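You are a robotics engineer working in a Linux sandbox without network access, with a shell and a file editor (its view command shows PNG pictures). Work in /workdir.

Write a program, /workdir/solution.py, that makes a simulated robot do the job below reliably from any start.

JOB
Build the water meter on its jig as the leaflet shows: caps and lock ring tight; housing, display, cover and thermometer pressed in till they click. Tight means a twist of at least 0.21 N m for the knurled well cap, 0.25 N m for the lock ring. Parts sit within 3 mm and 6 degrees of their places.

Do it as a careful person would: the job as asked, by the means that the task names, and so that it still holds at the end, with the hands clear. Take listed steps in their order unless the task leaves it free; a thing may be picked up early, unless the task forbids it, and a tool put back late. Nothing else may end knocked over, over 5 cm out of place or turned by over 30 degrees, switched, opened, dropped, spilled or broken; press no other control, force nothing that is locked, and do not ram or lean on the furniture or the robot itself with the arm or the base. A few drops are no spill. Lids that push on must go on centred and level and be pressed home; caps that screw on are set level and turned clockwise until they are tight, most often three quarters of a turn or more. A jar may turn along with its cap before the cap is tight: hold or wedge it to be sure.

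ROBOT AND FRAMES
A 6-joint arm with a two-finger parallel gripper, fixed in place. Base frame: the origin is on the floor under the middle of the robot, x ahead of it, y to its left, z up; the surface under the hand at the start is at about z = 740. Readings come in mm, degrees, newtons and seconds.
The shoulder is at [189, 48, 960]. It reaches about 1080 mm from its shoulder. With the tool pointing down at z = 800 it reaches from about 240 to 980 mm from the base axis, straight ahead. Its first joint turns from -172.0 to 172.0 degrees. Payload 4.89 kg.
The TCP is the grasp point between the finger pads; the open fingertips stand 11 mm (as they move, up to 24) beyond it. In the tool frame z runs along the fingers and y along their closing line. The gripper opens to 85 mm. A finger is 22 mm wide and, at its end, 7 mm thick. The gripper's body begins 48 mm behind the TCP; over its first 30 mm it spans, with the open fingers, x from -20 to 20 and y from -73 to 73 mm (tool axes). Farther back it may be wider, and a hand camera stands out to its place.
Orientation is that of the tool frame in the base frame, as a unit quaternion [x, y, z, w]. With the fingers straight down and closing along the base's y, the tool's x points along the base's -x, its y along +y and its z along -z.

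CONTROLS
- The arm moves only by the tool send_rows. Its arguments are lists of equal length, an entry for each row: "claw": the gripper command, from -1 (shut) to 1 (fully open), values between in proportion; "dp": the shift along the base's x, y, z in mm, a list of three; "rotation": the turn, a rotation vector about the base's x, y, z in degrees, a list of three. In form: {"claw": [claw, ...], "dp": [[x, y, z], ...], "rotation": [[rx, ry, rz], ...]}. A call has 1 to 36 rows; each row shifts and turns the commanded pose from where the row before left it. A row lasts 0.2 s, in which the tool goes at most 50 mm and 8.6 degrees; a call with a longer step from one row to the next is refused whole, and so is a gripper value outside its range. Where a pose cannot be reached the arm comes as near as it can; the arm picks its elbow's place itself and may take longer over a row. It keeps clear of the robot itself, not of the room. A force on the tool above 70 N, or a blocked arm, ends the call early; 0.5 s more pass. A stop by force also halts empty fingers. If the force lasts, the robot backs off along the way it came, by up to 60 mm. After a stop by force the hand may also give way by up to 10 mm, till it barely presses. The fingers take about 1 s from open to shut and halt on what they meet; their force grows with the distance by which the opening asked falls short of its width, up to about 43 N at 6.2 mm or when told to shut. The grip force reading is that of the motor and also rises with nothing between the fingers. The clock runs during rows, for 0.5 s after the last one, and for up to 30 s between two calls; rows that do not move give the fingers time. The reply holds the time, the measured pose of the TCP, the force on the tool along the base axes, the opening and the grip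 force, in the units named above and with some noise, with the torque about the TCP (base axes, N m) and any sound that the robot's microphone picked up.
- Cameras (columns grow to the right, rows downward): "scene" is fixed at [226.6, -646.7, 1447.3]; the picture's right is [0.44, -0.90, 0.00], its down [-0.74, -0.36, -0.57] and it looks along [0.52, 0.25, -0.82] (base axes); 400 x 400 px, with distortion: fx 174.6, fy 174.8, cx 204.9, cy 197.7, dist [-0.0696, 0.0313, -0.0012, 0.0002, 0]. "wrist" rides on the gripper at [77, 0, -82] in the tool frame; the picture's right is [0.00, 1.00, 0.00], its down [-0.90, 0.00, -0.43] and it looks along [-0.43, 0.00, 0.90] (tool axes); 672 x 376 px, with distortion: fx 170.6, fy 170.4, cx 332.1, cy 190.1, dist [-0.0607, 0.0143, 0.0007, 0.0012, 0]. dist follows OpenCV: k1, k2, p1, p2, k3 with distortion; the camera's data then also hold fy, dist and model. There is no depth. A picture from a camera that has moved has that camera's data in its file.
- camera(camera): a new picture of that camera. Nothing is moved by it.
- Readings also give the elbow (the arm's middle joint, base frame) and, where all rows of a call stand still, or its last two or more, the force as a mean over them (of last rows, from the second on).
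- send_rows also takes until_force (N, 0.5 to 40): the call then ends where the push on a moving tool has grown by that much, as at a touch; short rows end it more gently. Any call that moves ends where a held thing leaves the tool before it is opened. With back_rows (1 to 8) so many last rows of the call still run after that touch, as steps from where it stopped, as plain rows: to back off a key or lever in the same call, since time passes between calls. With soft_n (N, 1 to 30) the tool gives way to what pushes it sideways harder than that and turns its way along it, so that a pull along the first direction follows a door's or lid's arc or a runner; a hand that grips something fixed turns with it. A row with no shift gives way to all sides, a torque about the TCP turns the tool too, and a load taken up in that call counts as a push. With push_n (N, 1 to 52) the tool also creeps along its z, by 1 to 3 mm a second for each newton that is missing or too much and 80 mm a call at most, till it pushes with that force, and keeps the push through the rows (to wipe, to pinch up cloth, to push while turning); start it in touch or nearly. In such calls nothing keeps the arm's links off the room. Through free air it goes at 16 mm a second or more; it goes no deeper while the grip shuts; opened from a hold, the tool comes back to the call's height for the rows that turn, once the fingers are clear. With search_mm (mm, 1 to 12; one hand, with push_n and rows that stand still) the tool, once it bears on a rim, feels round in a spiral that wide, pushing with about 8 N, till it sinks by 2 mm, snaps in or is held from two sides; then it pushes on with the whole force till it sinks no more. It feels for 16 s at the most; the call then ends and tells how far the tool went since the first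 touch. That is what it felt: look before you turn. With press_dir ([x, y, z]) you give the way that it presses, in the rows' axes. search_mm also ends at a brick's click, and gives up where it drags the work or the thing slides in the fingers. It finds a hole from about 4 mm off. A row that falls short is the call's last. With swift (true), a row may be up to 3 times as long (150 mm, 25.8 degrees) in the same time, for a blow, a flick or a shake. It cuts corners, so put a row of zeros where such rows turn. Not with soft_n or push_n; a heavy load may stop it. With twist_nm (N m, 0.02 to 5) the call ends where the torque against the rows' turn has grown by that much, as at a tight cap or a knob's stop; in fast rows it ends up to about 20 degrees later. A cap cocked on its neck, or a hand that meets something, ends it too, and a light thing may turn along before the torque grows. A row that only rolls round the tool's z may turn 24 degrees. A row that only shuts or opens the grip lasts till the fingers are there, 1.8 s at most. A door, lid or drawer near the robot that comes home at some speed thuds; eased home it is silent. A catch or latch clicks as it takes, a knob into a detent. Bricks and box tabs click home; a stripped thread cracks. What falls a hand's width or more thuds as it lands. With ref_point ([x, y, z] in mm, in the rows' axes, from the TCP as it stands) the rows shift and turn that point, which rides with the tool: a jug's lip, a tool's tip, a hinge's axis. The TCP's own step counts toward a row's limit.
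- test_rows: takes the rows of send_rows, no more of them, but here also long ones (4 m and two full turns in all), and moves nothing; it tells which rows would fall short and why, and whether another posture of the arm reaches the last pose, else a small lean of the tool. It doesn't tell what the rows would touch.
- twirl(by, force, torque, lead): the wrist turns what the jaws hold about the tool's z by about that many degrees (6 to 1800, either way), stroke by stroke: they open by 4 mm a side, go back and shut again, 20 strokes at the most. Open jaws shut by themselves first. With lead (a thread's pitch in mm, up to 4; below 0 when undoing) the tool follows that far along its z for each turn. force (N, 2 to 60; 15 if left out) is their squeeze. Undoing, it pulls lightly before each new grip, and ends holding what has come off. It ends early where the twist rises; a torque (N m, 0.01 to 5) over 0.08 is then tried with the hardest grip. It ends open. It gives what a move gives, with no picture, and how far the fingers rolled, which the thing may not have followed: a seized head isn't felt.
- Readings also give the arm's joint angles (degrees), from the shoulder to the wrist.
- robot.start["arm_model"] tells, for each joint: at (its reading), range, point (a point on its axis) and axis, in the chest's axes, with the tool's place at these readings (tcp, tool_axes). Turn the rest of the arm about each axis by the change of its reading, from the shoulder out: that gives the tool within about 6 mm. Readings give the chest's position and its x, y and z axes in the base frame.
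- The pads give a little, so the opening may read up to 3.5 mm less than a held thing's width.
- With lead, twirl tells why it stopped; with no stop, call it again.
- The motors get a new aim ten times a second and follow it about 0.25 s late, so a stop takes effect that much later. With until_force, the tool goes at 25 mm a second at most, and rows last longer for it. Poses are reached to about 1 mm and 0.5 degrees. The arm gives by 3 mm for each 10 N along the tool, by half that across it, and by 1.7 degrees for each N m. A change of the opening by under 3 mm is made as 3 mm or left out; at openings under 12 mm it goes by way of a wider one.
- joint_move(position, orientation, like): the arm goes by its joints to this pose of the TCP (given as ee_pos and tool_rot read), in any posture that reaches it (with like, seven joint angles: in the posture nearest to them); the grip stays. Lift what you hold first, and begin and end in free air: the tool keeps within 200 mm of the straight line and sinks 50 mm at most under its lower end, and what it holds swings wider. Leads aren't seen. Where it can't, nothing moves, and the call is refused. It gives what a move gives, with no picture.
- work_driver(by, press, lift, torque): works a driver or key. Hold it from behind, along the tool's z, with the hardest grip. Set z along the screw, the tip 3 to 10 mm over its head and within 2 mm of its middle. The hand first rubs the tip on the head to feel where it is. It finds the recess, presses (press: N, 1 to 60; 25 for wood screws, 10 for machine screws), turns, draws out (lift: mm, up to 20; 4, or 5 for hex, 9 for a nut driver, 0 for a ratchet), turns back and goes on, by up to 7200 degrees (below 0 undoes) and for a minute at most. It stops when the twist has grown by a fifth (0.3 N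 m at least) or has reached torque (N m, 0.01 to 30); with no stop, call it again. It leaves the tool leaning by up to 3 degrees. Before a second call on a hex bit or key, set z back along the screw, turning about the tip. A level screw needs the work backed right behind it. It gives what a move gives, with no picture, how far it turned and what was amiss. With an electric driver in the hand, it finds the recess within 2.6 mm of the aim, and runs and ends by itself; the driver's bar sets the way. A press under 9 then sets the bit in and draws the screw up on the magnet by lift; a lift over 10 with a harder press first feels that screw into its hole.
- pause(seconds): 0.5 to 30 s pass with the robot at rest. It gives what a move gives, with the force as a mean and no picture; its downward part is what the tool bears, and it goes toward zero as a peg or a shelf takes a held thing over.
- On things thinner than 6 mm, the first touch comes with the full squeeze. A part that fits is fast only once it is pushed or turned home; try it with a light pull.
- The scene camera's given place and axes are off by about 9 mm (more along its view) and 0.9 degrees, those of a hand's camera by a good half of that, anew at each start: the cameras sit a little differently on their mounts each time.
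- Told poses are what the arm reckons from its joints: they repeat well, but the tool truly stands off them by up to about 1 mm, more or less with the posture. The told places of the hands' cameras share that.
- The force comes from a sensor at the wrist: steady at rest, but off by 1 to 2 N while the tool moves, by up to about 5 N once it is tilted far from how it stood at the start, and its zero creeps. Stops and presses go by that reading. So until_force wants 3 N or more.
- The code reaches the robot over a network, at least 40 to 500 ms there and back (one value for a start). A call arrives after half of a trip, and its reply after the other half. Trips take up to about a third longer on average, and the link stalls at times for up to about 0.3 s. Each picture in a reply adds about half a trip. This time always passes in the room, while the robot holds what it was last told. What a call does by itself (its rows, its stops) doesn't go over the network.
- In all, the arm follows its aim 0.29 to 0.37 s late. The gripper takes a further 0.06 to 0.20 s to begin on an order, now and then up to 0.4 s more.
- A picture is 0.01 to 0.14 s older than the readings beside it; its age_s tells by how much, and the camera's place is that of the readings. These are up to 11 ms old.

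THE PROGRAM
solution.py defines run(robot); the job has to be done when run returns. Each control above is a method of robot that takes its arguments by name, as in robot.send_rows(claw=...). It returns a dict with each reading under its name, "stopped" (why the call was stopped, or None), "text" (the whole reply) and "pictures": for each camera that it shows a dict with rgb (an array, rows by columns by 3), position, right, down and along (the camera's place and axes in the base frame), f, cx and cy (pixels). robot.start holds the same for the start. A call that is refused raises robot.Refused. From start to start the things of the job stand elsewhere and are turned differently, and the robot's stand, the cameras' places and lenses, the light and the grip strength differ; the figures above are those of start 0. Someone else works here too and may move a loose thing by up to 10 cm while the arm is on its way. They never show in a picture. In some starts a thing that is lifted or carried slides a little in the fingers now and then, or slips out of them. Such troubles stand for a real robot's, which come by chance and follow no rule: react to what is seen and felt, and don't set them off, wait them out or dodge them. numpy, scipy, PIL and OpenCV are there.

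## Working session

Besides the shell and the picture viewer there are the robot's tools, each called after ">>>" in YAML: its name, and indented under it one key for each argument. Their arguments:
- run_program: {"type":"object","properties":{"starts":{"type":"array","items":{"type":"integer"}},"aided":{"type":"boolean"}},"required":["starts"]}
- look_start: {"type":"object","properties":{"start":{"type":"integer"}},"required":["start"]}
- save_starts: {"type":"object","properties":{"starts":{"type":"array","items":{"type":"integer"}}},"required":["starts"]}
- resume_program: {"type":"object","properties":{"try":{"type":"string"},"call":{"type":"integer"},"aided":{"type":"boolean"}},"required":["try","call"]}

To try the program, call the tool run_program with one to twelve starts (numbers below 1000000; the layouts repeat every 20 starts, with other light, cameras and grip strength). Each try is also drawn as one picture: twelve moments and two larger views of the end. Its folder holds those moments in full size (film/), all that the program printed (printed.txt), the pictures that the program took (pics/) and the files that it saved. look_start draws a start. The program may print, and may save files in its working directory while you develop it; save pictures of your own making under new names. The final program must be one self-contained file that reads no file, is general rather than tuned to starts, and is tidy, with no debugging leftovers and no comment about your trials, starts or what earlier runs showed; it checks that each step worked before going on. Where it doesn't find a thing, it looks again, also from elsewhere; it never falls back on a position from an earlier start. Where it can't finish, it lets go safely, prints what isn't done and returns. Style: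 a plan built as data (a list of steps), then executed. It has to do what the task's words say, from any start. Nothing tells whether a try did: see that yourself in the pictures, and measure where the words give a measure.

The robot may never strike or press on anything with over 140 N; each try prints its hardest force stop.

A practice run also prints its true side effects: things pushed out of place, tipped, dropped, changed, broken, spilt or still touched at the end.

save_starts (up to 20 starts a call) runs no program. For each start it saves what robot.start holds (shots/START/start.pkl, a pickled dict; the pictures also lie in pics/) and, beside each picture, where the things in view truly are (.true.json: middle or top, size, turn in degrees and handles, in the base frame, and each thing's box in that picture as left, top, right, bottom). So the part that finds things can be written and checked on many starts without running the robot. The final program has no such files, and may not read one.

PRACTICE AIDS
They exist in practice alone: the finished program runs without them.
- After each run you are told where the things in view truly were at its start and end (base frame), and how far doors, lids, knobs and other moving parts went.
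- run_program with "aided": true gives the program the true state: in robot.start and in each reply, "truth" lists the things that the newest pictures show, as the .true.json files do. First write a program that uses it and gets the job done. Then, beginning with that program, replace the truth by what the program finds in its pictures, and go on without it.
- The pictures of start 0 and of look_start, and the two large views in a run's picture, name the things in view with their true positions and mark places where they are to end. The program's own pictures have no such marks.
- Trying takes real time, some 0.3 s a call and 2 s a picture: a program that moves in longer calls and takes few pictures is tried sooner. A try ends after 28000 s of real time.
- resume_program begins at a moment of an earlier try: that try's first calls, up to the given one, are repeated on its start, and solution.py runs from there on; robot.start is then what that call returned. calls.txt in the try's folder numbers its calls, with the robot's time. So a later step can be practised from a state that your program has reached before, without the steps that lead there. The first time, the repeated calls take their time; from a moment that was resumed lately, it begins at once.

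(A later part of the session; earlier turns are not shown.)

View /workdir/dev/a.png

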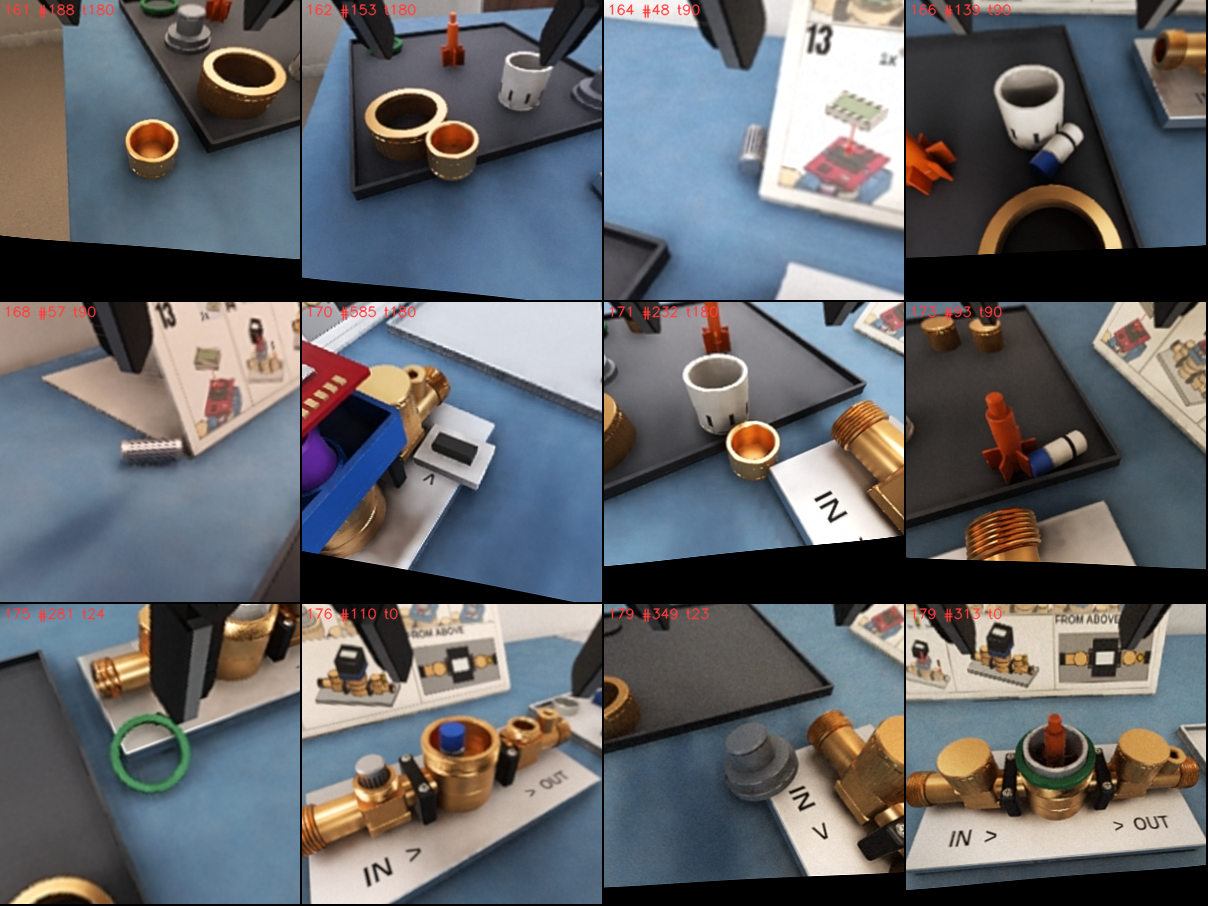

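```bash
cd /workdir/dev; cat > dw.sh <<'E'
#!/bin/sh
# dw.sh run start from-call lines : verdict lines only
awk -v n="#$3" '$1==n{f=1} f' /workdir/runs/$1_start$2/trace.txt | grep -v "^ *#\|look_round\|^ *search\|^ *pick\|assign>0...$\|<.* 0\.[01][0-9] \[" | awk '!s[$0]++' | sed 's/knurled well //; s/non-return //; s/mesh //; s/sealing //; s/  */ /g' | head -${4:-12} | cut -c1-130
E
for a in "161 165 13" "162 141 9" "164 44 6" "166 70 6" "168 55 6" "170 582 12" "171 168 5" "173 81 7" "175 249 6" "176 70 5" "179 337 12"; do echo "--- $a"; sh dw.sh 020 $a | tail -n +2; done
```

```text
--- 161 165 13
 <cap 0.21 [-148.5 -195.9 12.4] y8 t86.2>
 assign>0.38 cap:0.65
 <cap 0.65 [-135.4 -193.1 22.4] y0 t180.0>
 plan -> c16.0 g8.3 w30.6 [lean60 yaw105 +14]->[lean30 yaw70 +14] False lying
 !! it is not where it was
 assign>0.38 cap:0.66
 <cap 0.66 [-135.3 -193.3 22.4] y0 t180.0>
 <cap 0.64 [-135.3 -193.2 22.4] y0 t180.0>
 <cap 0.66 [-135.2 -193.1 22.4] y0 t180.0>
 <cap 0.65 [-135.3 -193.1 22.4] y0 t180.0>
 <cap 0.32 [ 14.5 134.7 17.8] y60 t71.6>
 <cap 0.26 [-21.4 133.5 15.1] y21 t90.0>
--- 162 141 9
 <cap 0.20 [-131. -127.5 20.3] y-25 t94.6>
 assign>0.38 cap:0.52
 <cap 0.52 [-139. -135.4 33.1] y-0 t178.5>
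 <cap 0.52 [-139. -135.4 33.1] y-0 t178.5>
 plan -> c15.6 g6.8 w30.6 [lean45 yaw-45 +10]->[lean45 yaw90 +14] False lying
 !! it is not where it was
 assign>0.38 cap:0.56
 <cap 0.56 [-139.1 -135.6 33.4] y-0 t178.9>
--- 164 44 6
 <strainer 0.22 [-102.8 -20.8 26.3] y-120 t99.8>
 <strainer 0.21 [-126.8 102. 2.5] y-0 t4.0>
 <strainer 0.20 [-128.4 153.9 -0. ] y0 t0.0>
 <strainer 0.36 [-156.3 149.8 5.1] y97 t93.4>
 <strainer 0.28 [-134.6 101.6 7.5] y-62 t90.0>
--- 166 70 6
 assign>0.38 cartridge:0.42
 <cartridge 0.42 [-171. -56.1 11.4] y-72 t90.0>
 <cartridge 0.40 [-171.1 -56.4 11.4] y-71 t90.0>
 <cartridge 0.42 [-171. -56.1 11.4] y-72 t90.0>
 <cartridge 0.40 [-171.1 -56.4 11.4] y-71 t90.0>
--- 168 55 6
 <strainer 0.33 [-142.4 153. 7.5] y35 t90.0>
 <strainer 0.28 [-132.6 143.4 0.8] y86 t79.5>
 <strainer 0.26 [-100.6 13.5 21.3] y34 t90.0>
 <strainer 0.21 [ 424.1 -182.5 4. ] y0 t0.0>
 assign>0.38 strainer:0.42
--- 170 582 12
 assign>0.38 block:0.54
 <display block 0.54 [ 65.1 -38.7 30.8] y94 t180.0>
 <display block 0.25 [ 85.2 -37.9 13.8] y95 t0.0>
 <display block 0.23 [ 27.8 -38. 13.8] y4 t0.0>
 !! there is no room to take it
 assign>0.38 block:0.60
 <display block 0.60 [ 64.9 -38.6 30.8] y94 t180.0>
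 <display block 0.26 [ 81.5 -35.8 30.8] y2 t180.0>
 <display block 0.24 [ 28.7 -36.2 13.8] y4 t0.0>
 <display block 0.56 [ 64.9 -38.5 30.8] y94 t180.0>
 <display block 0.24 [ 81.4 -35.4 14.3] y96 t23.1>
--- 171 168 5
 assign>0.38 cap:0.63
 <cap 0.63 [-120.3 -52.1 22.4] y0 t180.0>
 !! there is no room to take it
 assign>0.38 cap:0.62
--- 173 81 7
 <cartridge 0.23 [435.9 60.4 11.4] y26 t90.0>
 assign>0.22 cartridge:0.23
 <cartridge 0.23 [435.9 60.4 11.4] y26 t90.0>
 !! there is no room to take it
 <cartridge 0.20 [-140.4 28.6 11.4] y15 t90.0>
 <cartridge 0.20 [-140.4 28.6 11.4] y15 t90.0>
--- 175 249 6
 !! the bowl seal could not be fitted
stand_clear
--- 176 70 5
 !! the cartridge could not be fitted
stand_clear
--- 179 337 12
 <bell 0.23 [-217.1 173.4 36.5] y3 t156.2>
 <bell 0.23 [-215.1 169.2 21.9] y-70 t98.9>
 <bell 0.22 [-109.4 -50.4 30.5] y-180 t180.0>
 assign>0.22 bell:0.23
 <bell 0.23 [-217.1 173.4 36.5] y3 t156.2>
 <bell 0.23 [-215.1 169.2 21.9] y-70 t98.9>
 <bell 0.22 [-109.4 -50.4 30.5] y-180 t180.0>
 plan -> c25.8 g12.3 w50 [lean45 yaw16 +5]->[lean9 yaw70 +14] False lying
 !! it is not where it was
 <bell 0.27 [-233.9 177.4 34.1] y-4 t155.2>
 <bell 0.23 [-217.6 172.4 30. ] y1 t168.3>
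```

```bash
cd /workdir; wc -l dev/src/*.py; ls runs | tail -30
```

```text
  234 dev/src/a_geometry.py
  174 dev/src/b_models.py
  267 dev/src/c_vision.py
  339 dev/src/d_scene.py
  125 dev/src/e_arm.py
  111 dev/src/f_grasps.py
  422 dev/src/g_fitter.py
   41 dev/src/h_plan.py
 1713 total
018_start150
018_start153
018_start154
018_start156
018_start157
018_start159
019_start140
019_start144
019_start145
019_start147
019_start148
019_start149
019_start150
019_start153
019_start154
019_start156
019_start157
019_start159
020_start161
020_start162
020_start164
020_start165
020_start166
020_start168
020_start170
020_start171
020_start173
020_start175
020_start176
020_start179
```

```bash
cd /workdir/dev/src; cat a_geometry.py b_models.py
```

```text
"""Builds the water meter on its jig, step by step as the leaflet shows.

Every thing is a model of a few cylinders and boxes. The models are fitted to the edges in
the wrist camera's pictures, which gives the camera's true mount, the place of each part, how
it lies in the fingers and whether it sits. Units are mm, degrees and newtons.
"""
from contextlib import suppress
from dataclasses import dataclass, field
from functools import cached_property, lru_cache
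from itertools import islice, product
from typing import NamedTuple

import cv2
import numpy as np
from scipy.ndimage import maximum_filter
from scipy.spatial.transform import Rotation

X, Y, Z = np.eye(3)
BENCH_Z = 740.0
BENCH_HALF = (540, 320)
WORKING_DEPTH = 190         # the hand stays this far behind the bench's middle at most, clear of the wall


class Trouble(Exception):
    """A step did not work out."""


class OutOfReach(Trouble):
    """The arm cannot take a pose."""


class Lost(Trouble):
    """A part is not to be found."""


# ---------------------------------------------------------------- poses and shapes

def unit(v):
    return v / (np.linalg.norm(v, axis=-1, keepdims=True) + 1e-12)


def wrap(angle, period=360):
    return (angle + period / 2) % period - period / 2


def heading(v):
    return np.degrees(np.arctan2(v[1], v[0]))


def turn(vector):
    return Rotation.from_rotvec(vector, degrees=True).as_matrix()


def turn_of(matrix):
    return Rotation.from_matrix(matrix).as_rotvec(degrees=True)


def angle_between(a, b):
    return np.degrees(np.arccos(np.clip(unit(a) @ unit(b), -1, 1)))


class Pose:
    """A place p and an orientation R; calling it maps points into the parent frame."""

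    def __init__(self, p=(0, 0, 0), R=None, yaw=0):
        self.p = np.array(p, float)
        self.R = turn(Z * yaw) if R is None else R

    def __call__(self, points):
        return np.asarray(points) @ self.R.T + self.p

    def __matmul__(self, other):
        return Pose(self(other.p), self.R @ other.R)

    def __sub__(self, shift):
        return Pose(self.p - shift, self.R)

    def __add__(self, shift):
        return Pose(self.p + shift, self.R)

    @cached_property
    def inverse(self):
        return Pose(-self.p @ self.R, self.R.T)

    @property
    def yaw(self):
        return heading(self.R[:, 0])

    @property
    def tilt(self):
        return angle_between(self.R[:, 2], Z)

    def turned(self, vector, about):
        return Pose(about + turn(vector) @ (self.p - about), turn(vector) @ self.R)


class Solid(NamedTuple):
    """An upright cylinder (half = radius) or box (half = half sides), perhaps hollow.

    Paints name the colours of its top and its side. `edges` tells which of its edges show
    well: t(op), b(ottom), s(ides), the h(ole's rim) and its rim u(nderneath).
    """
    half: tuple
    z: tuple
    top: str = ""
    side: str = ""
    edges: str = "tbsh"
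    hole: tuple = ()
    at: tuple = (0, 0)


@lru_cache(maxsize=None)
def loop(half, step):
    """Points round a circle or rectangle, with their outward normals."""
    if len(half) == 1:
        a = np.linspace(0, 2 * np.pi, max(12, int(2 * np.pi * half[0] / step)), endpoint=False)
        normals = np.c_[np.cos(a), np.sin(a), 0 * a]
        return normals * half[0], normals
    points, normals = [], []
    for k, sign in product((0, 1), (-1, 1)):
        for s in spaced(-half[1 - k], half[1 - k], step):
            normals.append(sign * (X, Y)[k])
            points.append(normals[-1] * half[k] + s * (Y, X)[k])
    return np.array(points), np.array(normals)


def spaced(low, high, step):
    count = max(1, round((high - low) / step))
    return low + (np.arange(count) + 0.5) * (high - low) / count


def inside(half, xy):
    if len(half) == 1:
        return np.linalg.norm(xy, axis=-1) < half[0]
    return (np.abs(xy) < half).all(-1)


def slab(start, way, low, high):
    way = np.where(np.abs(way) < 1e-9, 1e-9, way)
    a, b = (low - start) / way, (high - start) / way
    return np.minimum(a, b), np.maximum(a, b)


def passage(half, start, way):
    """Where rays enter and leave an endless upright cylinder or box."""
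    if len(half) == 2:
        enter, leave = slab(start, way, -np.array(half), np.array(half))
        return enter.max(1), leave.min(1)
    a, b = (way * way).sum(1) + 1e-12, (start * way).sum(1)
    root = np.sqrt(np.maximum(b * b - a * ((start * start).sum(1) - half[0] ** 2), 0))
    return (-b - root) / a, (-b + root) / a


def hidden(solids, points, eye):
    """Which points the solids hide from the eye."""
    way = unit(eye - points)
    result = np.zeros(len(points), bool)
    for solid in solids:
        start = points[:, :2] - solid.at
        enter, leave = passage(solid.half, start, way[:, :2])
        low, high = slab(points[:, 2], way[:, 2], *solid.z)
        enter, leave = np.maximum(np.maximum(enter, low), 0), np.minimum(leave, high)
        depth = leave - enter
        if solid.hole:
            hole_in, hole_out = passage(solid.hole, start, way[:, :2])
            depth -= np.maximum(np.minimum(leave, hole_out) - np.maximum(enter, hole_in), 0)
        result |= depth > 0.3
    return result


def outline(solids, eye, step):
    """Points on the edges that the eye sees, with the edges' directions."""
    points, ways = [], []
    for solid in solids:
        middle = np.array([*solid.at, 0])
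        for key, half, z in (("t", solid.half, solid.z[1]), ("b", solid.half, solid.z[0]),
                             ("h", solid.hole, solid.z[1]), ("u", solid.hole, solid.z[0])):
            if half and key in solid.edges:
                rim, normals = loop(half, step)
                points.append(rim + middle + Z * z)
                ways.append(normals[:, (1, 0, 2)] * (-1, 1, 0))
        if "s" not in solid.edges:
            continue
        if len(solid.half) == 2:
            feet = np.array(list(product((-1, 1), (-1, 1), (0,)))) * (*solid.half, 0)
        else:
            to_eye = (eye - middle)[:2]
            spread = np.arccos(min(1, solid.half[0] / (np.linalg.norm(to_eye) + 1e-9)))
            a = np.arctan2(to_eye[1], to_eye[0]) + np.array([-spread, spread])
            feet = np.c_[np.cos(a), np.sin(a), 0 * a] * solid.half[0]
        steep = np.linalg.norm(unit(eye - middle)[:2])
        if steep > 0.2:
            for z in spaced(*solid.z, step / steep):
                points.append(feet + middle + Z * z)
                ways.append(np.tile(Z, (len(feet), 1)))
    points, ways = np.vstack(points), np.vstack(ways)
    seen = ~hidden(solids, points, eye)
    return points[seen], ways[seen]


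@lru_cache(maxsize=None)
def skin(solids, step):
    """Points on the tops and sides of solids, with their normals and paints."""
    points, normals, paints = [], [], []
    for solid in solids:
        middle = np.array([*solid.at, 0])
        rim, outward = loop(solid.half, step)
        for z in spaced(*solid.z, step):
            points.append(rim + middle + Z * z)
            normals.append(outward)
            paints += [solid.side] * len(rim)
        inner = solid.hole[0] if solid.hole else 0
        for inset in spaced(0, min(solid.half) - min(solid.hole or (inner,)), step):
            ring = loop(tuple(h - inset for h in solid.half), step)[0]
            points.append(ring + middle + Z * solid.z[1])
            normals.append(np.tile(Z, (len(ring), 1)))
            paints += [solid.top] * len(ring)
    return np.vstack(points), np.vstack(normals), np.array(paints)


def distance(solids, points):
    """How far each point lies outside the solids (negative within)."""
    result = np.full(points.shape[:-1], np.inf)
    for solid in solids:
        xy = points[..., :2] - solid.at
        if len(solid.half) == 1:
            sideways = np.linalg.norm(xy, axis=-1, keepdims=True) - solid.half[0]
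        else:
            sideways = np.abs(xy) - solid.half
        upward = np.abs(points[..., 2:] - np.mean(solid.z)) - (solid.z[1] - solid.z[0]) / 2
        gap = np.concatenate([sideways, upward], -1)
        result = np.minimum(result, np.linalg.norm(np.maximum(gap, 0), axis=-1) + np.minimum(gap.max(-1), 0))
    return result


# ---------------------------------------------------------------- the things

class Hold(NamedTuple):
    """Where the pads can take a part: how high over its foot, and how wide it is there.

    They close along the part's y, unless `turn` turns the hand away from that.
    """
    level: float
    width: float
    turn: tuple = (0, 0, 0)


ALONG_X, ENDWISE = (0, 0, -90), (90, 0, 0)
ON_SIDE, ON_END, UPSIDE_DOWN = (0, 90, 0), (90, 0, 0), (180, 0, 0)


@dataclass(frozen=True)
class Kind:
    """A kind of thing: its solids (origin under its middle), the first being its telltale top."""
    name: str
    solids: tuple
    holds: tuple = ()           # the best first
    period: int = 0             # turn after which its shape is the same; 0 for a round thing
    marks: tuple = ()           # spots on its top that its print leaves brighter than their opposites
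    slots: float = 0            # the height of dark slots round its wall, if they alone tell its ends apart
    stand: Solid = None         # what its tray has for it to stand on
    topples: tuple = (ON_SIDE, UPSIDE_DOWN)     # turns into the other ways in which it can rest
    stands: bool = True         # whether it stays upright on its foot

    @cached_property
    def height(self):
        return max(s.z[1] for s in self.solids)

    @cached_property
    def radius(self):
        return max(np.linalg.norm(s.half) + np.linalg.norm(s.at) for s in self.solids)

    @cached_property
    def bulk(self):
        """Its painted solids, but for the small ones."""
        sizes = {s: np.prod(s.half * 2) ** (1 / len(s.half)) * (s.z[1] - s.z[0]) for s in self.solids if s.side}
        return [solid for solid, size in sizes.items() if size > 0.35 * max(sizes.values())]

    @cached_property
    def spacing(self):
        """The distance between the points at which its edges are looked for."""
        return max(1.5, self.radius / 25)

    @cached_property
    def extent(self):
        """About how many of these points a picture shows if nothing is in the way."""
        return len(outline(self.solids, np.array([40, 70, 120]), self.spacing)[0])

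    @cached_property
    def yaws(self):
        """The turns in which to look for it."""
        return np.arange(0, self.period or 1, 5)

    @cached_property
    def end_for_end(self):
        return Pose(Z * self.height, turn(UPSIDE_DOWN))

    def points(self, step=1.2):
        return skin(self.solids, step)[0]

    def resting(self, topple):
        """Its pose on level ground after that turn, with its middle over the origin."""
        pose = Pose(R=turn(topple))
        return pose - (*pose(Z * self.height / 2)[:2], pose(self.points())[:, 2].min())


def both(solid):
    return solid, solid._replace(at=tuple(-np.array(solid.at)))


JIG = Kind("meter body jig", (
    Solid((104.3, 49.5), (0, 13.8), "light", edges="t"),
    Solid((24.3,), (14, 62.3), "brass", "brass", "th", (21,)),
    *both(Solid((11,), (40, 52), edges="h", hole=(8.3,), at=(56, 0))),
    Solid((7.9,), (40, 56.2), edges="th", hole=(3.8,), at=(81, 0)),
    *both(Solid((4.7, 19.7), (14, 44.3), edges="t", at=(33, 0))),
    *both(Solid((13, 13), (14, 42), "brass", "brass", "", at=(56, 0))),
    *both(Solid((35, 12), (18, 40), "brass", edges="", at=(68, 0))),
), period=360)
WHITE_TRAY = Kind("head parts tray", (
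    Solid((135, 130), (0, 11), edges="t", hole=(132, 127)),
    Solid((132, 127), (0, 4), "light", edges="")), period=180)
DARK_TRAY = Kind("wet parts tray", (
    Solid((135, 130), (0, 11), edges="t", hole=(132, 127)),
    Solid((132, 127), (0, 4), "dark", edges="")), period=180)
HOLDER = Kind("thermometer holder", (Solid((7,), (0, 13), "grey", "grey", hole=(3.5,)),), topples=())
LEAFLET = Kind("leaflet", (Solid((212, 150), (-3, 0), "light", edges="t", at=(0, 150)),), period=360)
LEAFLET_LEAN = 63

STRAINER = Kind("mesh strainer", (Solid((7.5,), (0, 37.5), "pale", "steel"),),
                (Hold(32, 14.7), Hold(25, 14.7), Hold(15, 14.7), Hold(19, 37.5, ENDWISE)), topples=(ON_SIDE,))
CARTRIDGE = Kind("non-return cartridge", (
    Solid((7.4,), (26.5, 37.7), "blue", "blue"), Solid((7.4,), (0, 26.5), "", "grey", "bs")), STRAINER.holds)
CAP = Kind("knurled well cap", (
    Solid((15.1,), (0, 22.4), "brass", "brass"), Solid((15,), (0, 1), edges="u", hole=(12.85,))),
    (Hold(12, 30.6), Hold(17, 30.6), Hold(11.2, 22.4, ENDWISE)))
CHAMBER = Kind("measuring chamber", (Solid((19.4,), (0, 38), "light", "grey", "tbshu", (16.3,)),),
               (Hold(34.5, 38.4), Hold(22, 38.4), Hold(19, 38, ENDWISE)), slots=11)
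IMPELLER = Kind("impeller", (
    Solid((5.9,), (0, 44.3), "orange", "orange", "ts"), Solid((3.5,), (44.3, 53.5), "orange", "orange", "ts"),
    Solid((15,), (0, 20), edges="")), (Hold(39, 12), Hold(34, 12)), topples=((0, 105, 0),))
SEAL = Kind("bowl seal", (Solid((24.9,), (0, 5), "green", "green", hole=(20,)),), (Hold(5, 49.6),),
            stand=Solid((24,), (-10, 0)), topples=())
MAGNET = Kind("drive magnet", (Solid((9,), (0, 9), "dark", "dark", "tbshu", (4.6,)),),
              (Hold(5.5, 17.2), Hold(4.5, 17.2)), topples=(ON_SIDE,))
BELL = Kind("sealing bell", (
    Solid((13.3,), (12.5, 30.5), "grey", "grey", "tbs"), Solid((22,), (5, 12.5), "grey", "grey", "ts"),
    Solid((25,), (0, 5), "grey", "grey")),
    (Hold(19, 26.9), Hold(25, 26.9), Hold(2.5, 50)), topples=((0, 111, 0), UPSIDE_DOWN))
LOCK_RING = Kind("lock ring", (
    Solid((29.3,), (0, 24), "brass", "brass", hole=(22.5,)), Solid((29,), (0, 1), edges="u", hole=(26,))),
    (Hold(14, 58.4), Hold(20, 58.4), Hold(12, 24, ENDWISE)))
SHIELD = Kind("shield ring", (Solid((16.7,), (0, 12.3), "grey", "grey", "tbshu", (14.5,)),),
              (Hold(6, 33.4), Hold(10, 33.4)), topples=(ON_SIDE,))
HOUSING = Kind("head housing", (
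    Solid((29, 39), (0, 16.2), "blue", "blue", hole=(26.5, 36.5)),
    Solid((26.5, 36.5), (0, 4), edges="h", hole=(17.5,)),
    *both(Solid((9.6,), (4, 15.5), "blue", edges="th", hole=(7.75,), at=(0, 27.5))),
    *both(Solid((3.3,), (4, 31), "", "blue", "s", at=(21.5, 0))),
    *both(Solid((1.8,), (31, 38), edges="", at=(21.5, 0)))),
    (Hold(6, 58, ALONG_X), Hold(12, 58, ALONG_X), Hold(12, 78)), 180, topples=(ON_SIDE, ON_END, (151, 0, 0)))
CELL = Kind("lithium cell", (
    Solid((7.15,), (21.8, 23.2), "purple", "purple", "t", (2.6,)), Solid((7.15,), (16.1, 21.8), "", "grey", "bs"),
    Solid((7.15,), (1, 16.1), "", "purple", "bs"), Solid((2.6,), (0, 25), edges="")),
    (Hold(18.5, 14.3), Hold(21.5, 14.3), Hold(15, 14.3), Hold(9, 14.3), Hold(12, 24.5, ENDWISE)), topples=(ON_SIDE,))
BOARD = Kind("meter circuit board", (
    Solid((25.4, 34), (0, 2), "red", "red", "t"),
    Solid((16, 8.7), (2, 11), "dark", "dark", hole=(13.5, 5.9))),
    (Hold(8.5, 16.8),), 180, stand=Solid((25, 34), (-14, 0)), topples=())
DISPLAY = Kind("display block", (
    Solid((22, 15), (9, 17), "pale", "grey"), Solid((13, 5.5), (0, 9), "", "dark", "b"),
    Solid((18.8, 11), (17, 17.01), edges="t")),
    (Hold(10, 29.9), Hold(14, 29.9), Hold(13, 44, ALONG_X), Hold(10, 44, ALONG_X)),
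    180, ((4.4, -1), (4.4, 0), (4.4, 1), (-9.7, 1.3)), topples=((37, 0, 0), ON_END, UPSIDE_DOWN))
COVER = Kind("head cover", (
    Solid((29, 39), (38, 40), "dark", "dark", "thu", (19.7, 12.8)), Solid((19.7, 12.8), (38.5, 39.5), edges=""),
    Solid((29, 39), (0, 38), "", "dark", "bs", (26.5, 36.5))),
    (Hold(18, 58, ALONG_X), Hold(29, 58, ALONG_X), Hold(24, 78)),
    180, ((-12, 26), (-6, 26), (0, 26), (6, 26), (12, 26)), topples=(ON_SIDE, ON_END, UPSIDE_DOWN))
THERMOMETER = Kind("plug-in thermometer", (
    Solid((7,), (18.8, 37.5), "yellow", "yellow"), Solid((7,), (16, 18.8), "", "dark", "bs"),
    Solid((7,), (12.5, 16), "", "yellow", "bs"), Solid((2.7,), (0, 12.5), "", "grey", "s")),
    (Hold(28, 14), Hold(32, 14), Hold(23, 14), Hold(17, 14), Hold(5, 5.4), Hold(18.75, 37.5, ENDWISE)),
    stands=False)


def tip_depth(width):
    """How far the fingertips stand beyond the TCP; the linkage swings them out as they shut."""
    return 24.5 - 57 + np.sqrt(57 ** 2 - (width / 2 - 5.5) ** 2)


def hand_solids(width):
    """The gripper and its camera in the tool frame, whose z runs along the fingers."""
    tip, gap = tip_depth(width), width / 2
    return (*both(Solid((11, 3.5), (tip - 38, tip), at=(0, gap + 3.5))),
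            *both(Solid((11, 7), (tip - 38, tip - 17), at=(0, gap + 7))),
            *both(Solid((19, 15), (tip - 75, tip - 38), at=(0, gap + 14))),
            Solid((20, gap + 31), (-80, -48)),
            Solid((47,), (-230, -70)),
            Solid((25, 50), (-112, -68), at=(77, 0)))


@lru_cache(maxsize=None)
def hand_points(width):
    solids = hand_solids(width)
    tips = [(x, side * (width / 2 + y), tip_depth(width)) for x, side, y in product((-11, 11), (-1, 1), (0, 7))]
    return np.vstack([tips, skin(solids[:2], 2.5)[0], skin(solids[2:], 6)[0]])
```

```bash
cd /workdir/dev/src; cat c_vision.py
```

```text
# ---------------------------------------------------------------- pictures

# Colour names as ranges of hue (degrees), saturation and brightness.
PAINTS = {
    "brass": ((15, 60), (0.2, 1), (0.1, 1)), "orange": ((0, 28), (0.55, 1), (0.25, 1)),
    "red": ((-25, 12), (0.3, 1), (0.2, 1)), "yellow": ((35, 68), (0.45, 1), (0.25, 1)),
    "green": ((105, 165), (0.3, 1), (0.15, 1)), "blue": ((215, 242), (0.42, 1), (0.1, 1)),
    "purple": ((250, 332), (0.2, 1), (0.05, 1)), "pale": ((0, 360), (0, 0.3), (0.38, 1)),
    "light": ((0, 360), (0, 0.25), (0.4, 1)), "grey": ((0, 360), (0, 0.33), (0.12, 1)),
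    "steel": ((0, 360), (0, 0.33), (0.12, 1)), "dark": ((0, 360), (0, 1), (0, 0.4)),
    "mat": ((190, 230), (0.27, 1), (0.15, 1)),
}


class Slack(NamedTuple):
    """How far a fit may plausibly shift and turn a pose, along its frame's axes."""
    shift: tuple
    turn: tuple
    axes: np.ndarray = np.eye(3)


STANDING = Slack((5, 5, 0), (0, 0, 10))
LOOSE = Slack((5, 5, 3), (15, 15, 15))


class Camera:
    """The correction to a camera's told pose, shared by all its pictures."""

    def __init__(self):
        self.mount = Pose()


class View:
    """One picture, with the hand's pose and opening if the fingers show in it."""

    def __init__(self, picture, camera, hand=None, width=85):
        axes = np.array([picture["right"], picture["down"], picture["along"]], float).T
        self.told = Pose(picture["position"], Rotation.from_matrix(axes).as_matrix())
        self.focal = np.array([picture["f"], picture.get("fy", picture["f"])])
        self.centre = np.array([picture["cx"], picture["cy"]])
        self.dist = picture.get("dist", np.zeros(5))
        self.camera, self.hand, self.width = camera, hand, width
        self.rgb = cv2.GaussianBlur(np.asarray(picture["rgb"], np.float32) / 255, (0, 0), 0.6)
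        self.paints = {}

    @property
    def pose(self):
        return self.told @ self.camera.mount

    def project(self, points):
        q = self.pose.inverse(points)
        xy = q[..., :2] / np.maximum(q[..., 2:], 1e-3)
        x, y = xy[..., 0], xy[..., 1]
        r2 = x * x + y * y
        k1, k2, p1, p2, k3 = self.dist
        radial = 1 + r2 * (k1 + r2 * (k2 + r2 * k3))
        bent = np.stack([x * radial + 2 * p1 * x * y + p2 * (r2 + 2 * x * x),
                         y * radial + 2 * p2 * x * y + p1 * (r2 + 2 * y * y)], -1)
        return np.where(r2[..., None] < 6, bent * self.focal + self.centre, -99)

    def sample(self, image, pixels, how=cv2.INTER_LINEAR):
        pixels = np.asarray(pixels, np.float32)
        if pixels.ndim == 2:
            return self.sample(image, pixels[:, None], how)[:, 0]
        values = cv2.remap(image, pixels, None, how)
        return values / np.float32(255) if values.dtype == np.uint8 else values

    @cached_property
    def clear(self):
        """A mask of where the picture shows the room: not on the hand, nor along the border."""
        mask = np.zeros(self.rgb.shape[:2], np.uint8)
        mask[3:-3, 3:-3] = 255
        for solid in hand_solids(self.width)[:-2] if self.hand else ():
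            pixels = self.project(self.hand(skin((solid,), 4)[0]))
            if (pixels[:, 0] > -99).any():
                hull = cv2.convexHull(pixels[pixels[:, 0] > -99].astype(np.int32))
                cv2.fillPoly(mask, [hull], 0)
                cv2.polylines(mask, [hull], True, 0, 6)
        return mask

    @cached_property
    def grain(self):
        """The usual difference between neighbouring pixels."""
        return 0.004 + np.median(np.linalg.norm(np.diff(self.rgb[:200], axis=1), axis=2))

    def shows(self, points):
        return self.sample(self.clear, self.project(points)) > 0.99

    def paint(self, name):
        """A mask of how well each pixel has the named colour."""
        if name not in self.paints:
            hue, saturation, value = cv2.split(cv2.cvtColor(self.rgb, cv2.COLOR_RGB2HSV))
            hues, saturations, values = PAINTS[name]
            misses = [(np.abs(wrap(hue - np.mean(hues))) - (hues[1] - hues[0]) / 2) / 10,
                      (saturations[0] - saturation) / 0.1, (saturation - saturations[1]) / 0.1,
                      (values[0] - value) / 0.1, (value - values[1]) / 0.1]
            self.paints[name] = np.uint8(255 * np.clip(1 - np.max(misses, 0), 0, 1))
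        return self.paints[name]

    def edges(self, kind, pose, span, cover=()):
        """Looks up to `span` pixels to both sides of the model's edges for the picture's.

        Gives the edge points, each one's movement in the picture per mm, the offset of the edge
        found, and how distinct that is. `cover` lists (solids, pose) that may be in front.
        """
        points, ways = outline(kind.solids, pose.inverse(self.pose.p), kind.spacing)
        points, ways = pose(points), ways @ pose.R.T
        seen = self.shows(points) if len(points) else np.zeros(0, bool)
        for solids, place in cover:
            seen &= ~hidden(solids, place.inverse(points), place.inverse(self.pose.p))
        points, ways = points[seen], ways[seen]
        if not len(points):
            return points, points, np.zeros(0), np.zeros(0)
        pixels = self.project(points)
        slopes = self.project(points[:, None] + 0.1 * np.eye(3)) - pixels[:, None]
        along = unit(np.einsum("nk,nkj->nj", ways, slopes))
        across = along[:, ::-1] * (-1, 1)
        stops = np.arange(-span - 1, span + 1.01, 0.5)
        lines = pixels[:, None] + stops[:, None] * across[:, None]
        left, middle, right = (self.sample(self.rgb, lines + s * along[:, None], cv2.INTER_CUBIC)
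                               for s in (-1, 0, 1))
        profile = (left + 2 * middle + right) / 4
        rise = np.linalg.norm(profile[:, 2:] - profile[:, :-2], axis=2)
        drift = np.linalg.norm(right - left, axis=2)[:, 2:-2] / 2
        before, peak, after = rise[:, :-2], rise[:, 1:-1], rise[:, 2:]
        offsets = stops[2:-2] + 0.25 * (before - after) / np.minimum(before - 2 * peak + after, -1e-9)
        quality = np.maximum(peak ** 2 - drift ** 2, 0) / (peak ** 2 + drift ** 2 + (2.5 * self.grain) ** 2)
        quality *= (peak >= before) & (peak >= after)
        merit = quality * peak ** 0.3 * np.exp(-0.5 * (stops[2:-2] / span) ** 2)
        best = np.arange(len(points)), merit.argmax(1)
        return (points, 10 * np.einsum("nkj,nj->nk", slopes, across),
                np.clip(offsets[best], -span - 1, span + 1), quality[best])

    def colour_match(self, kind, pose, cover=()):
        """For the model's painted points in sight, how well the picture has their colour."""
        points, normals, paints = skin(kind.solids, max(2, round(kind.radius / 6)))
        eye = pose.inverse(self.pose.p)
        facing = (unit(eye - points) * normals).sum(1)
        seen = (paints != "") & (facing > 0.25) & ~hidden(kind.solids, points + 0.2 * normals, eye)
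        seen &= (paints != "steel") | (normals @ pose.R[2] > 0.5)       # steel flanks mirror the ground
        points = pose(points)
        seen &= self.shows(points)
        for solids, place in cover:
            seen &= ~hidden(solids, place.inverse(points), place.inverse(self.pose.p))
        return np.concatenate([self.sample(self.paint(name), self.project(points[seen & (paints == name)]))
                               for name in set(paints[seen])] + [np.zeros(0)])


# ---------------------------------------------------------------- fitting models

def robust_solve(jacobian, offsets, quality, sigma, drift, softness):
    """The step that best meets the offsets, given a prior that `drift` is within `sigma`."""
    prior = 1 / np.maximum(sigma, 1e-4) ** 2
    step = np.zeros(len(prior))
    for _ in range(5):
        weight = 3 * quality / (1 + ((offsets - jacobian @ step) / softness) ** 2)
        step = np.linalg.solve((jacobian.T * weight) @ jacobian + np.diag(prior),
                               jacobian.T @ (weight * offsets) - prior * drift)
    return step


def twist_rows(points, slopes, about, axes):
    return np.c_[slopes @ axes, np.radians(np.cross(points - about, slopes)) @ axes]


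def fit(kind, pose, views, slack, spans=(3, 2, 1.5, 1), cover=()):
    """Moves a pose until the model's edges lie on those of the pictures."""
    drift = np.zeros(6)
    for span in spans:
        points, slopes, offsets, quality = map(
            np.concatenate, zip(*(view.edges(kind, pose, span, cover) for view in views)))
        middle = pose(Z * kind.height / 2)
        step = robust_solve(twist_rows(points, slopes, middle, slack.axes), offsets, quality,
                            np.r_[slack.shift, slack.turn], drift, span / 3)
        pose = pose.turned(slack.axes @ step[3:], middle) + slack.axes @ step[:3]
        drift += step
    return pose


def agreement(kind, pose, views, cover=()):
    """For each edge point, how well (0 to 1) the pictures bear out this pose by edges and colours.

    All count for less if the edges of one direction are missing, as on a mere stripe of its colour.
    """
    _, slopes, offsets, quality = map(np.concatenate, zip(*(v.edges(kind, pose, 1.5, cover) for v in views)))
    colours = np.concatenate([view.colour_match(kind, pose, cover) for view in views])
    if len(offsets) < 10 or len(colours) < 3:
        return np.zeros(1)
    marks = quality * np.exp(-0.5 * (offsets / 0.7) ** 2) + 1e-6
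    facing = (unit(slopes) @ loop((1,), 1)[1].T) ** 4
    weakest = np.min((marks @ facing + 3 * marks.mean()) / (facing.sum(0) + 3))
    return marks * colours.mean() * min(1, 1.25 * weakest / marks.mean())


def match(kind, pose, views, cover=()):
    return agreement(kind, pose, views, cover).mean()


def calibrate(camera, things, views, spans):
    """Fits the camera's mount together with the poses of things that stand on the bench."""
    sigma = np.r_[8, 8, 8, 0.8, 0.8, 0.8, np.tile((9, 9, 0, 0, 0, 9), len(things))]
    drift = np.r_[camera.mount.p, turn_of(camera.mount.R), np.zeros(6 * len(things))]
    for span in spans:
        rows = []
        for (k, thing), view in product(enumerate(things), views):
            points, slopes, offsets, quality = view.edges(thing.kind, thing.pose, span)
            jacobian = np.zeros((len(points), len(sigma)))
            jacobian[:, :6] = -twist_rows(points, slopes, view.pose.p, view.pose.R)
            jacobian[:, 6 * k + 6:6 * k + 12] = twist_rows(points, slopes, thing.pose.p, np.eye(3))
            rows.append((jacobian, offsets, quality))
        step = robust_solve(*map(np.concatenate, zip(*rows)), sigma, drift, span / 3)
        drift += step
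        camera.mount = camera.mount @ Pose(step[:3], turn(step[3:6]))
        for thing, change in zip(things, step[6:].reshape(-1, 6)):
            thing.pose = thing.pose.turned(change[3:], thing.pose.p) + change[:3]


def level_grid(frame, half, step):
    xs, ys = (np.arange(-h, h + step / 2, step) for h in half)
    return frame(np.dstack([*np.meshgrid(xs, ys), np.zeros((len(ys), len(xs)))]))


def face_kernels(solid, yaw, step):
    """Correlation kernels for a solid's top: its rim's directions (doubled angles) and its face."""
    reach = int(np.linalg.norm(solid.half) / step) + 2
    xy = level_grid(Pose(yaw=-yaw), (reach * step,) * 2, step)[..., :2]
    face = inside(solid.half, xy) & ~(inside(solid.hole, xy) if solid.hole else False)
    rim = np.zeros(face.shape, complex)
    for half in filter(None, (solid.half, solid.hole if "h" in solid.edges else ())):
        points, normals = (a @ turn(Z * yaw).T for a in loop(half, step / 2))
        columns, rows = np.round(points[:, :2] / step + reach).astype(int).T
        np.add.at(rim, (rows, columns), (normals[:, 0] + 1j * normals[:, 1]) ** 2)
    rim /= np.abs(rim).sum()
    return [k.astype(np.float32) for k in (rim.real, rim.imag, face / face.sum())]


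def propose(solid, views, frame, half, yaws, count, step=1.5):
    """The likeliest poses, within `half` of a level frame, for a solid's top to be seen at."""
    grid = level_grid(frame + Z * solid.z[1], half, step)
    grid = grid[:len(grid) // 6 * 6, :grid.shape[1] // 6 * 6]
    layers, total = np.zeros((3, *grid.shape[:2]), np.float32), 1e-9
    coarse = cv2.resize(grid, None, fx=1 / 6, fy=1 / 6)
    for view in views:
        pixels, to_eye = view.project(coarse), view.pose.p - coarse
        weight = (100 * unit(to_eye)[..., 2] / np.linalg.norm(to_eye, axis=2)) ** 3
        weight *= cv2.erode(1.0 * (pixels[..., 0] != -99), np.ones((3, 3)))
        pixels, weight = (cv2.resize(a.astype(np.float32), None, fx=6, fy=6) for a in (pixels, weight))
        weight *= cv2.erode(view.sample(view.clear, pixels), np.ones((3, 3)))
        flat = view.sample(view.rgb, pixels)
        gx, gy = (cv2.Sobel(flat, cv2.CV_32F, *d) / 8 for d in ((1, 0), (0, 1)))
        xx, yy, xy = (cv2.transform(a, np.ones((1, 3))) for a in (gx * gx, gy * gy, gx * gy))
        power = xx + yy + float(2 * view.grain) ** 2
        layers += weight * np.array([(xx - yy) / power, 2 * xy / power, view.sample(view.paint(solid.top), pixels)])
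        total += weight
    layers /= total
    best, best_yaw = np.zeros((2, *grid.shape[:2]), np.float32)
    for yaw in yaws:
        a, b, colour = (cv2.filter2D(layer, -1, kernel, borderType=cv2.BORDER_CONSTANT)
                        for layer, kernel in zip(layers, face_kernels(solid, yaw, step)))
        score = colour * (0.2 + a + b)
        best_yaw[score > best] = yaw
        best = np.maximum(best, score)
    peaks = np.argwhere((best == maximum_filter(best, 7)) & (best > 0.05))
    peaks = peaks[np.argsort(-best[tuple(peaks.T)])[:count]]
    return [Pose(grid[i, j] - Z * solid.z[1], yaw=frame.yaw + best_yaw[i, j]) for i, j in peaks]
```

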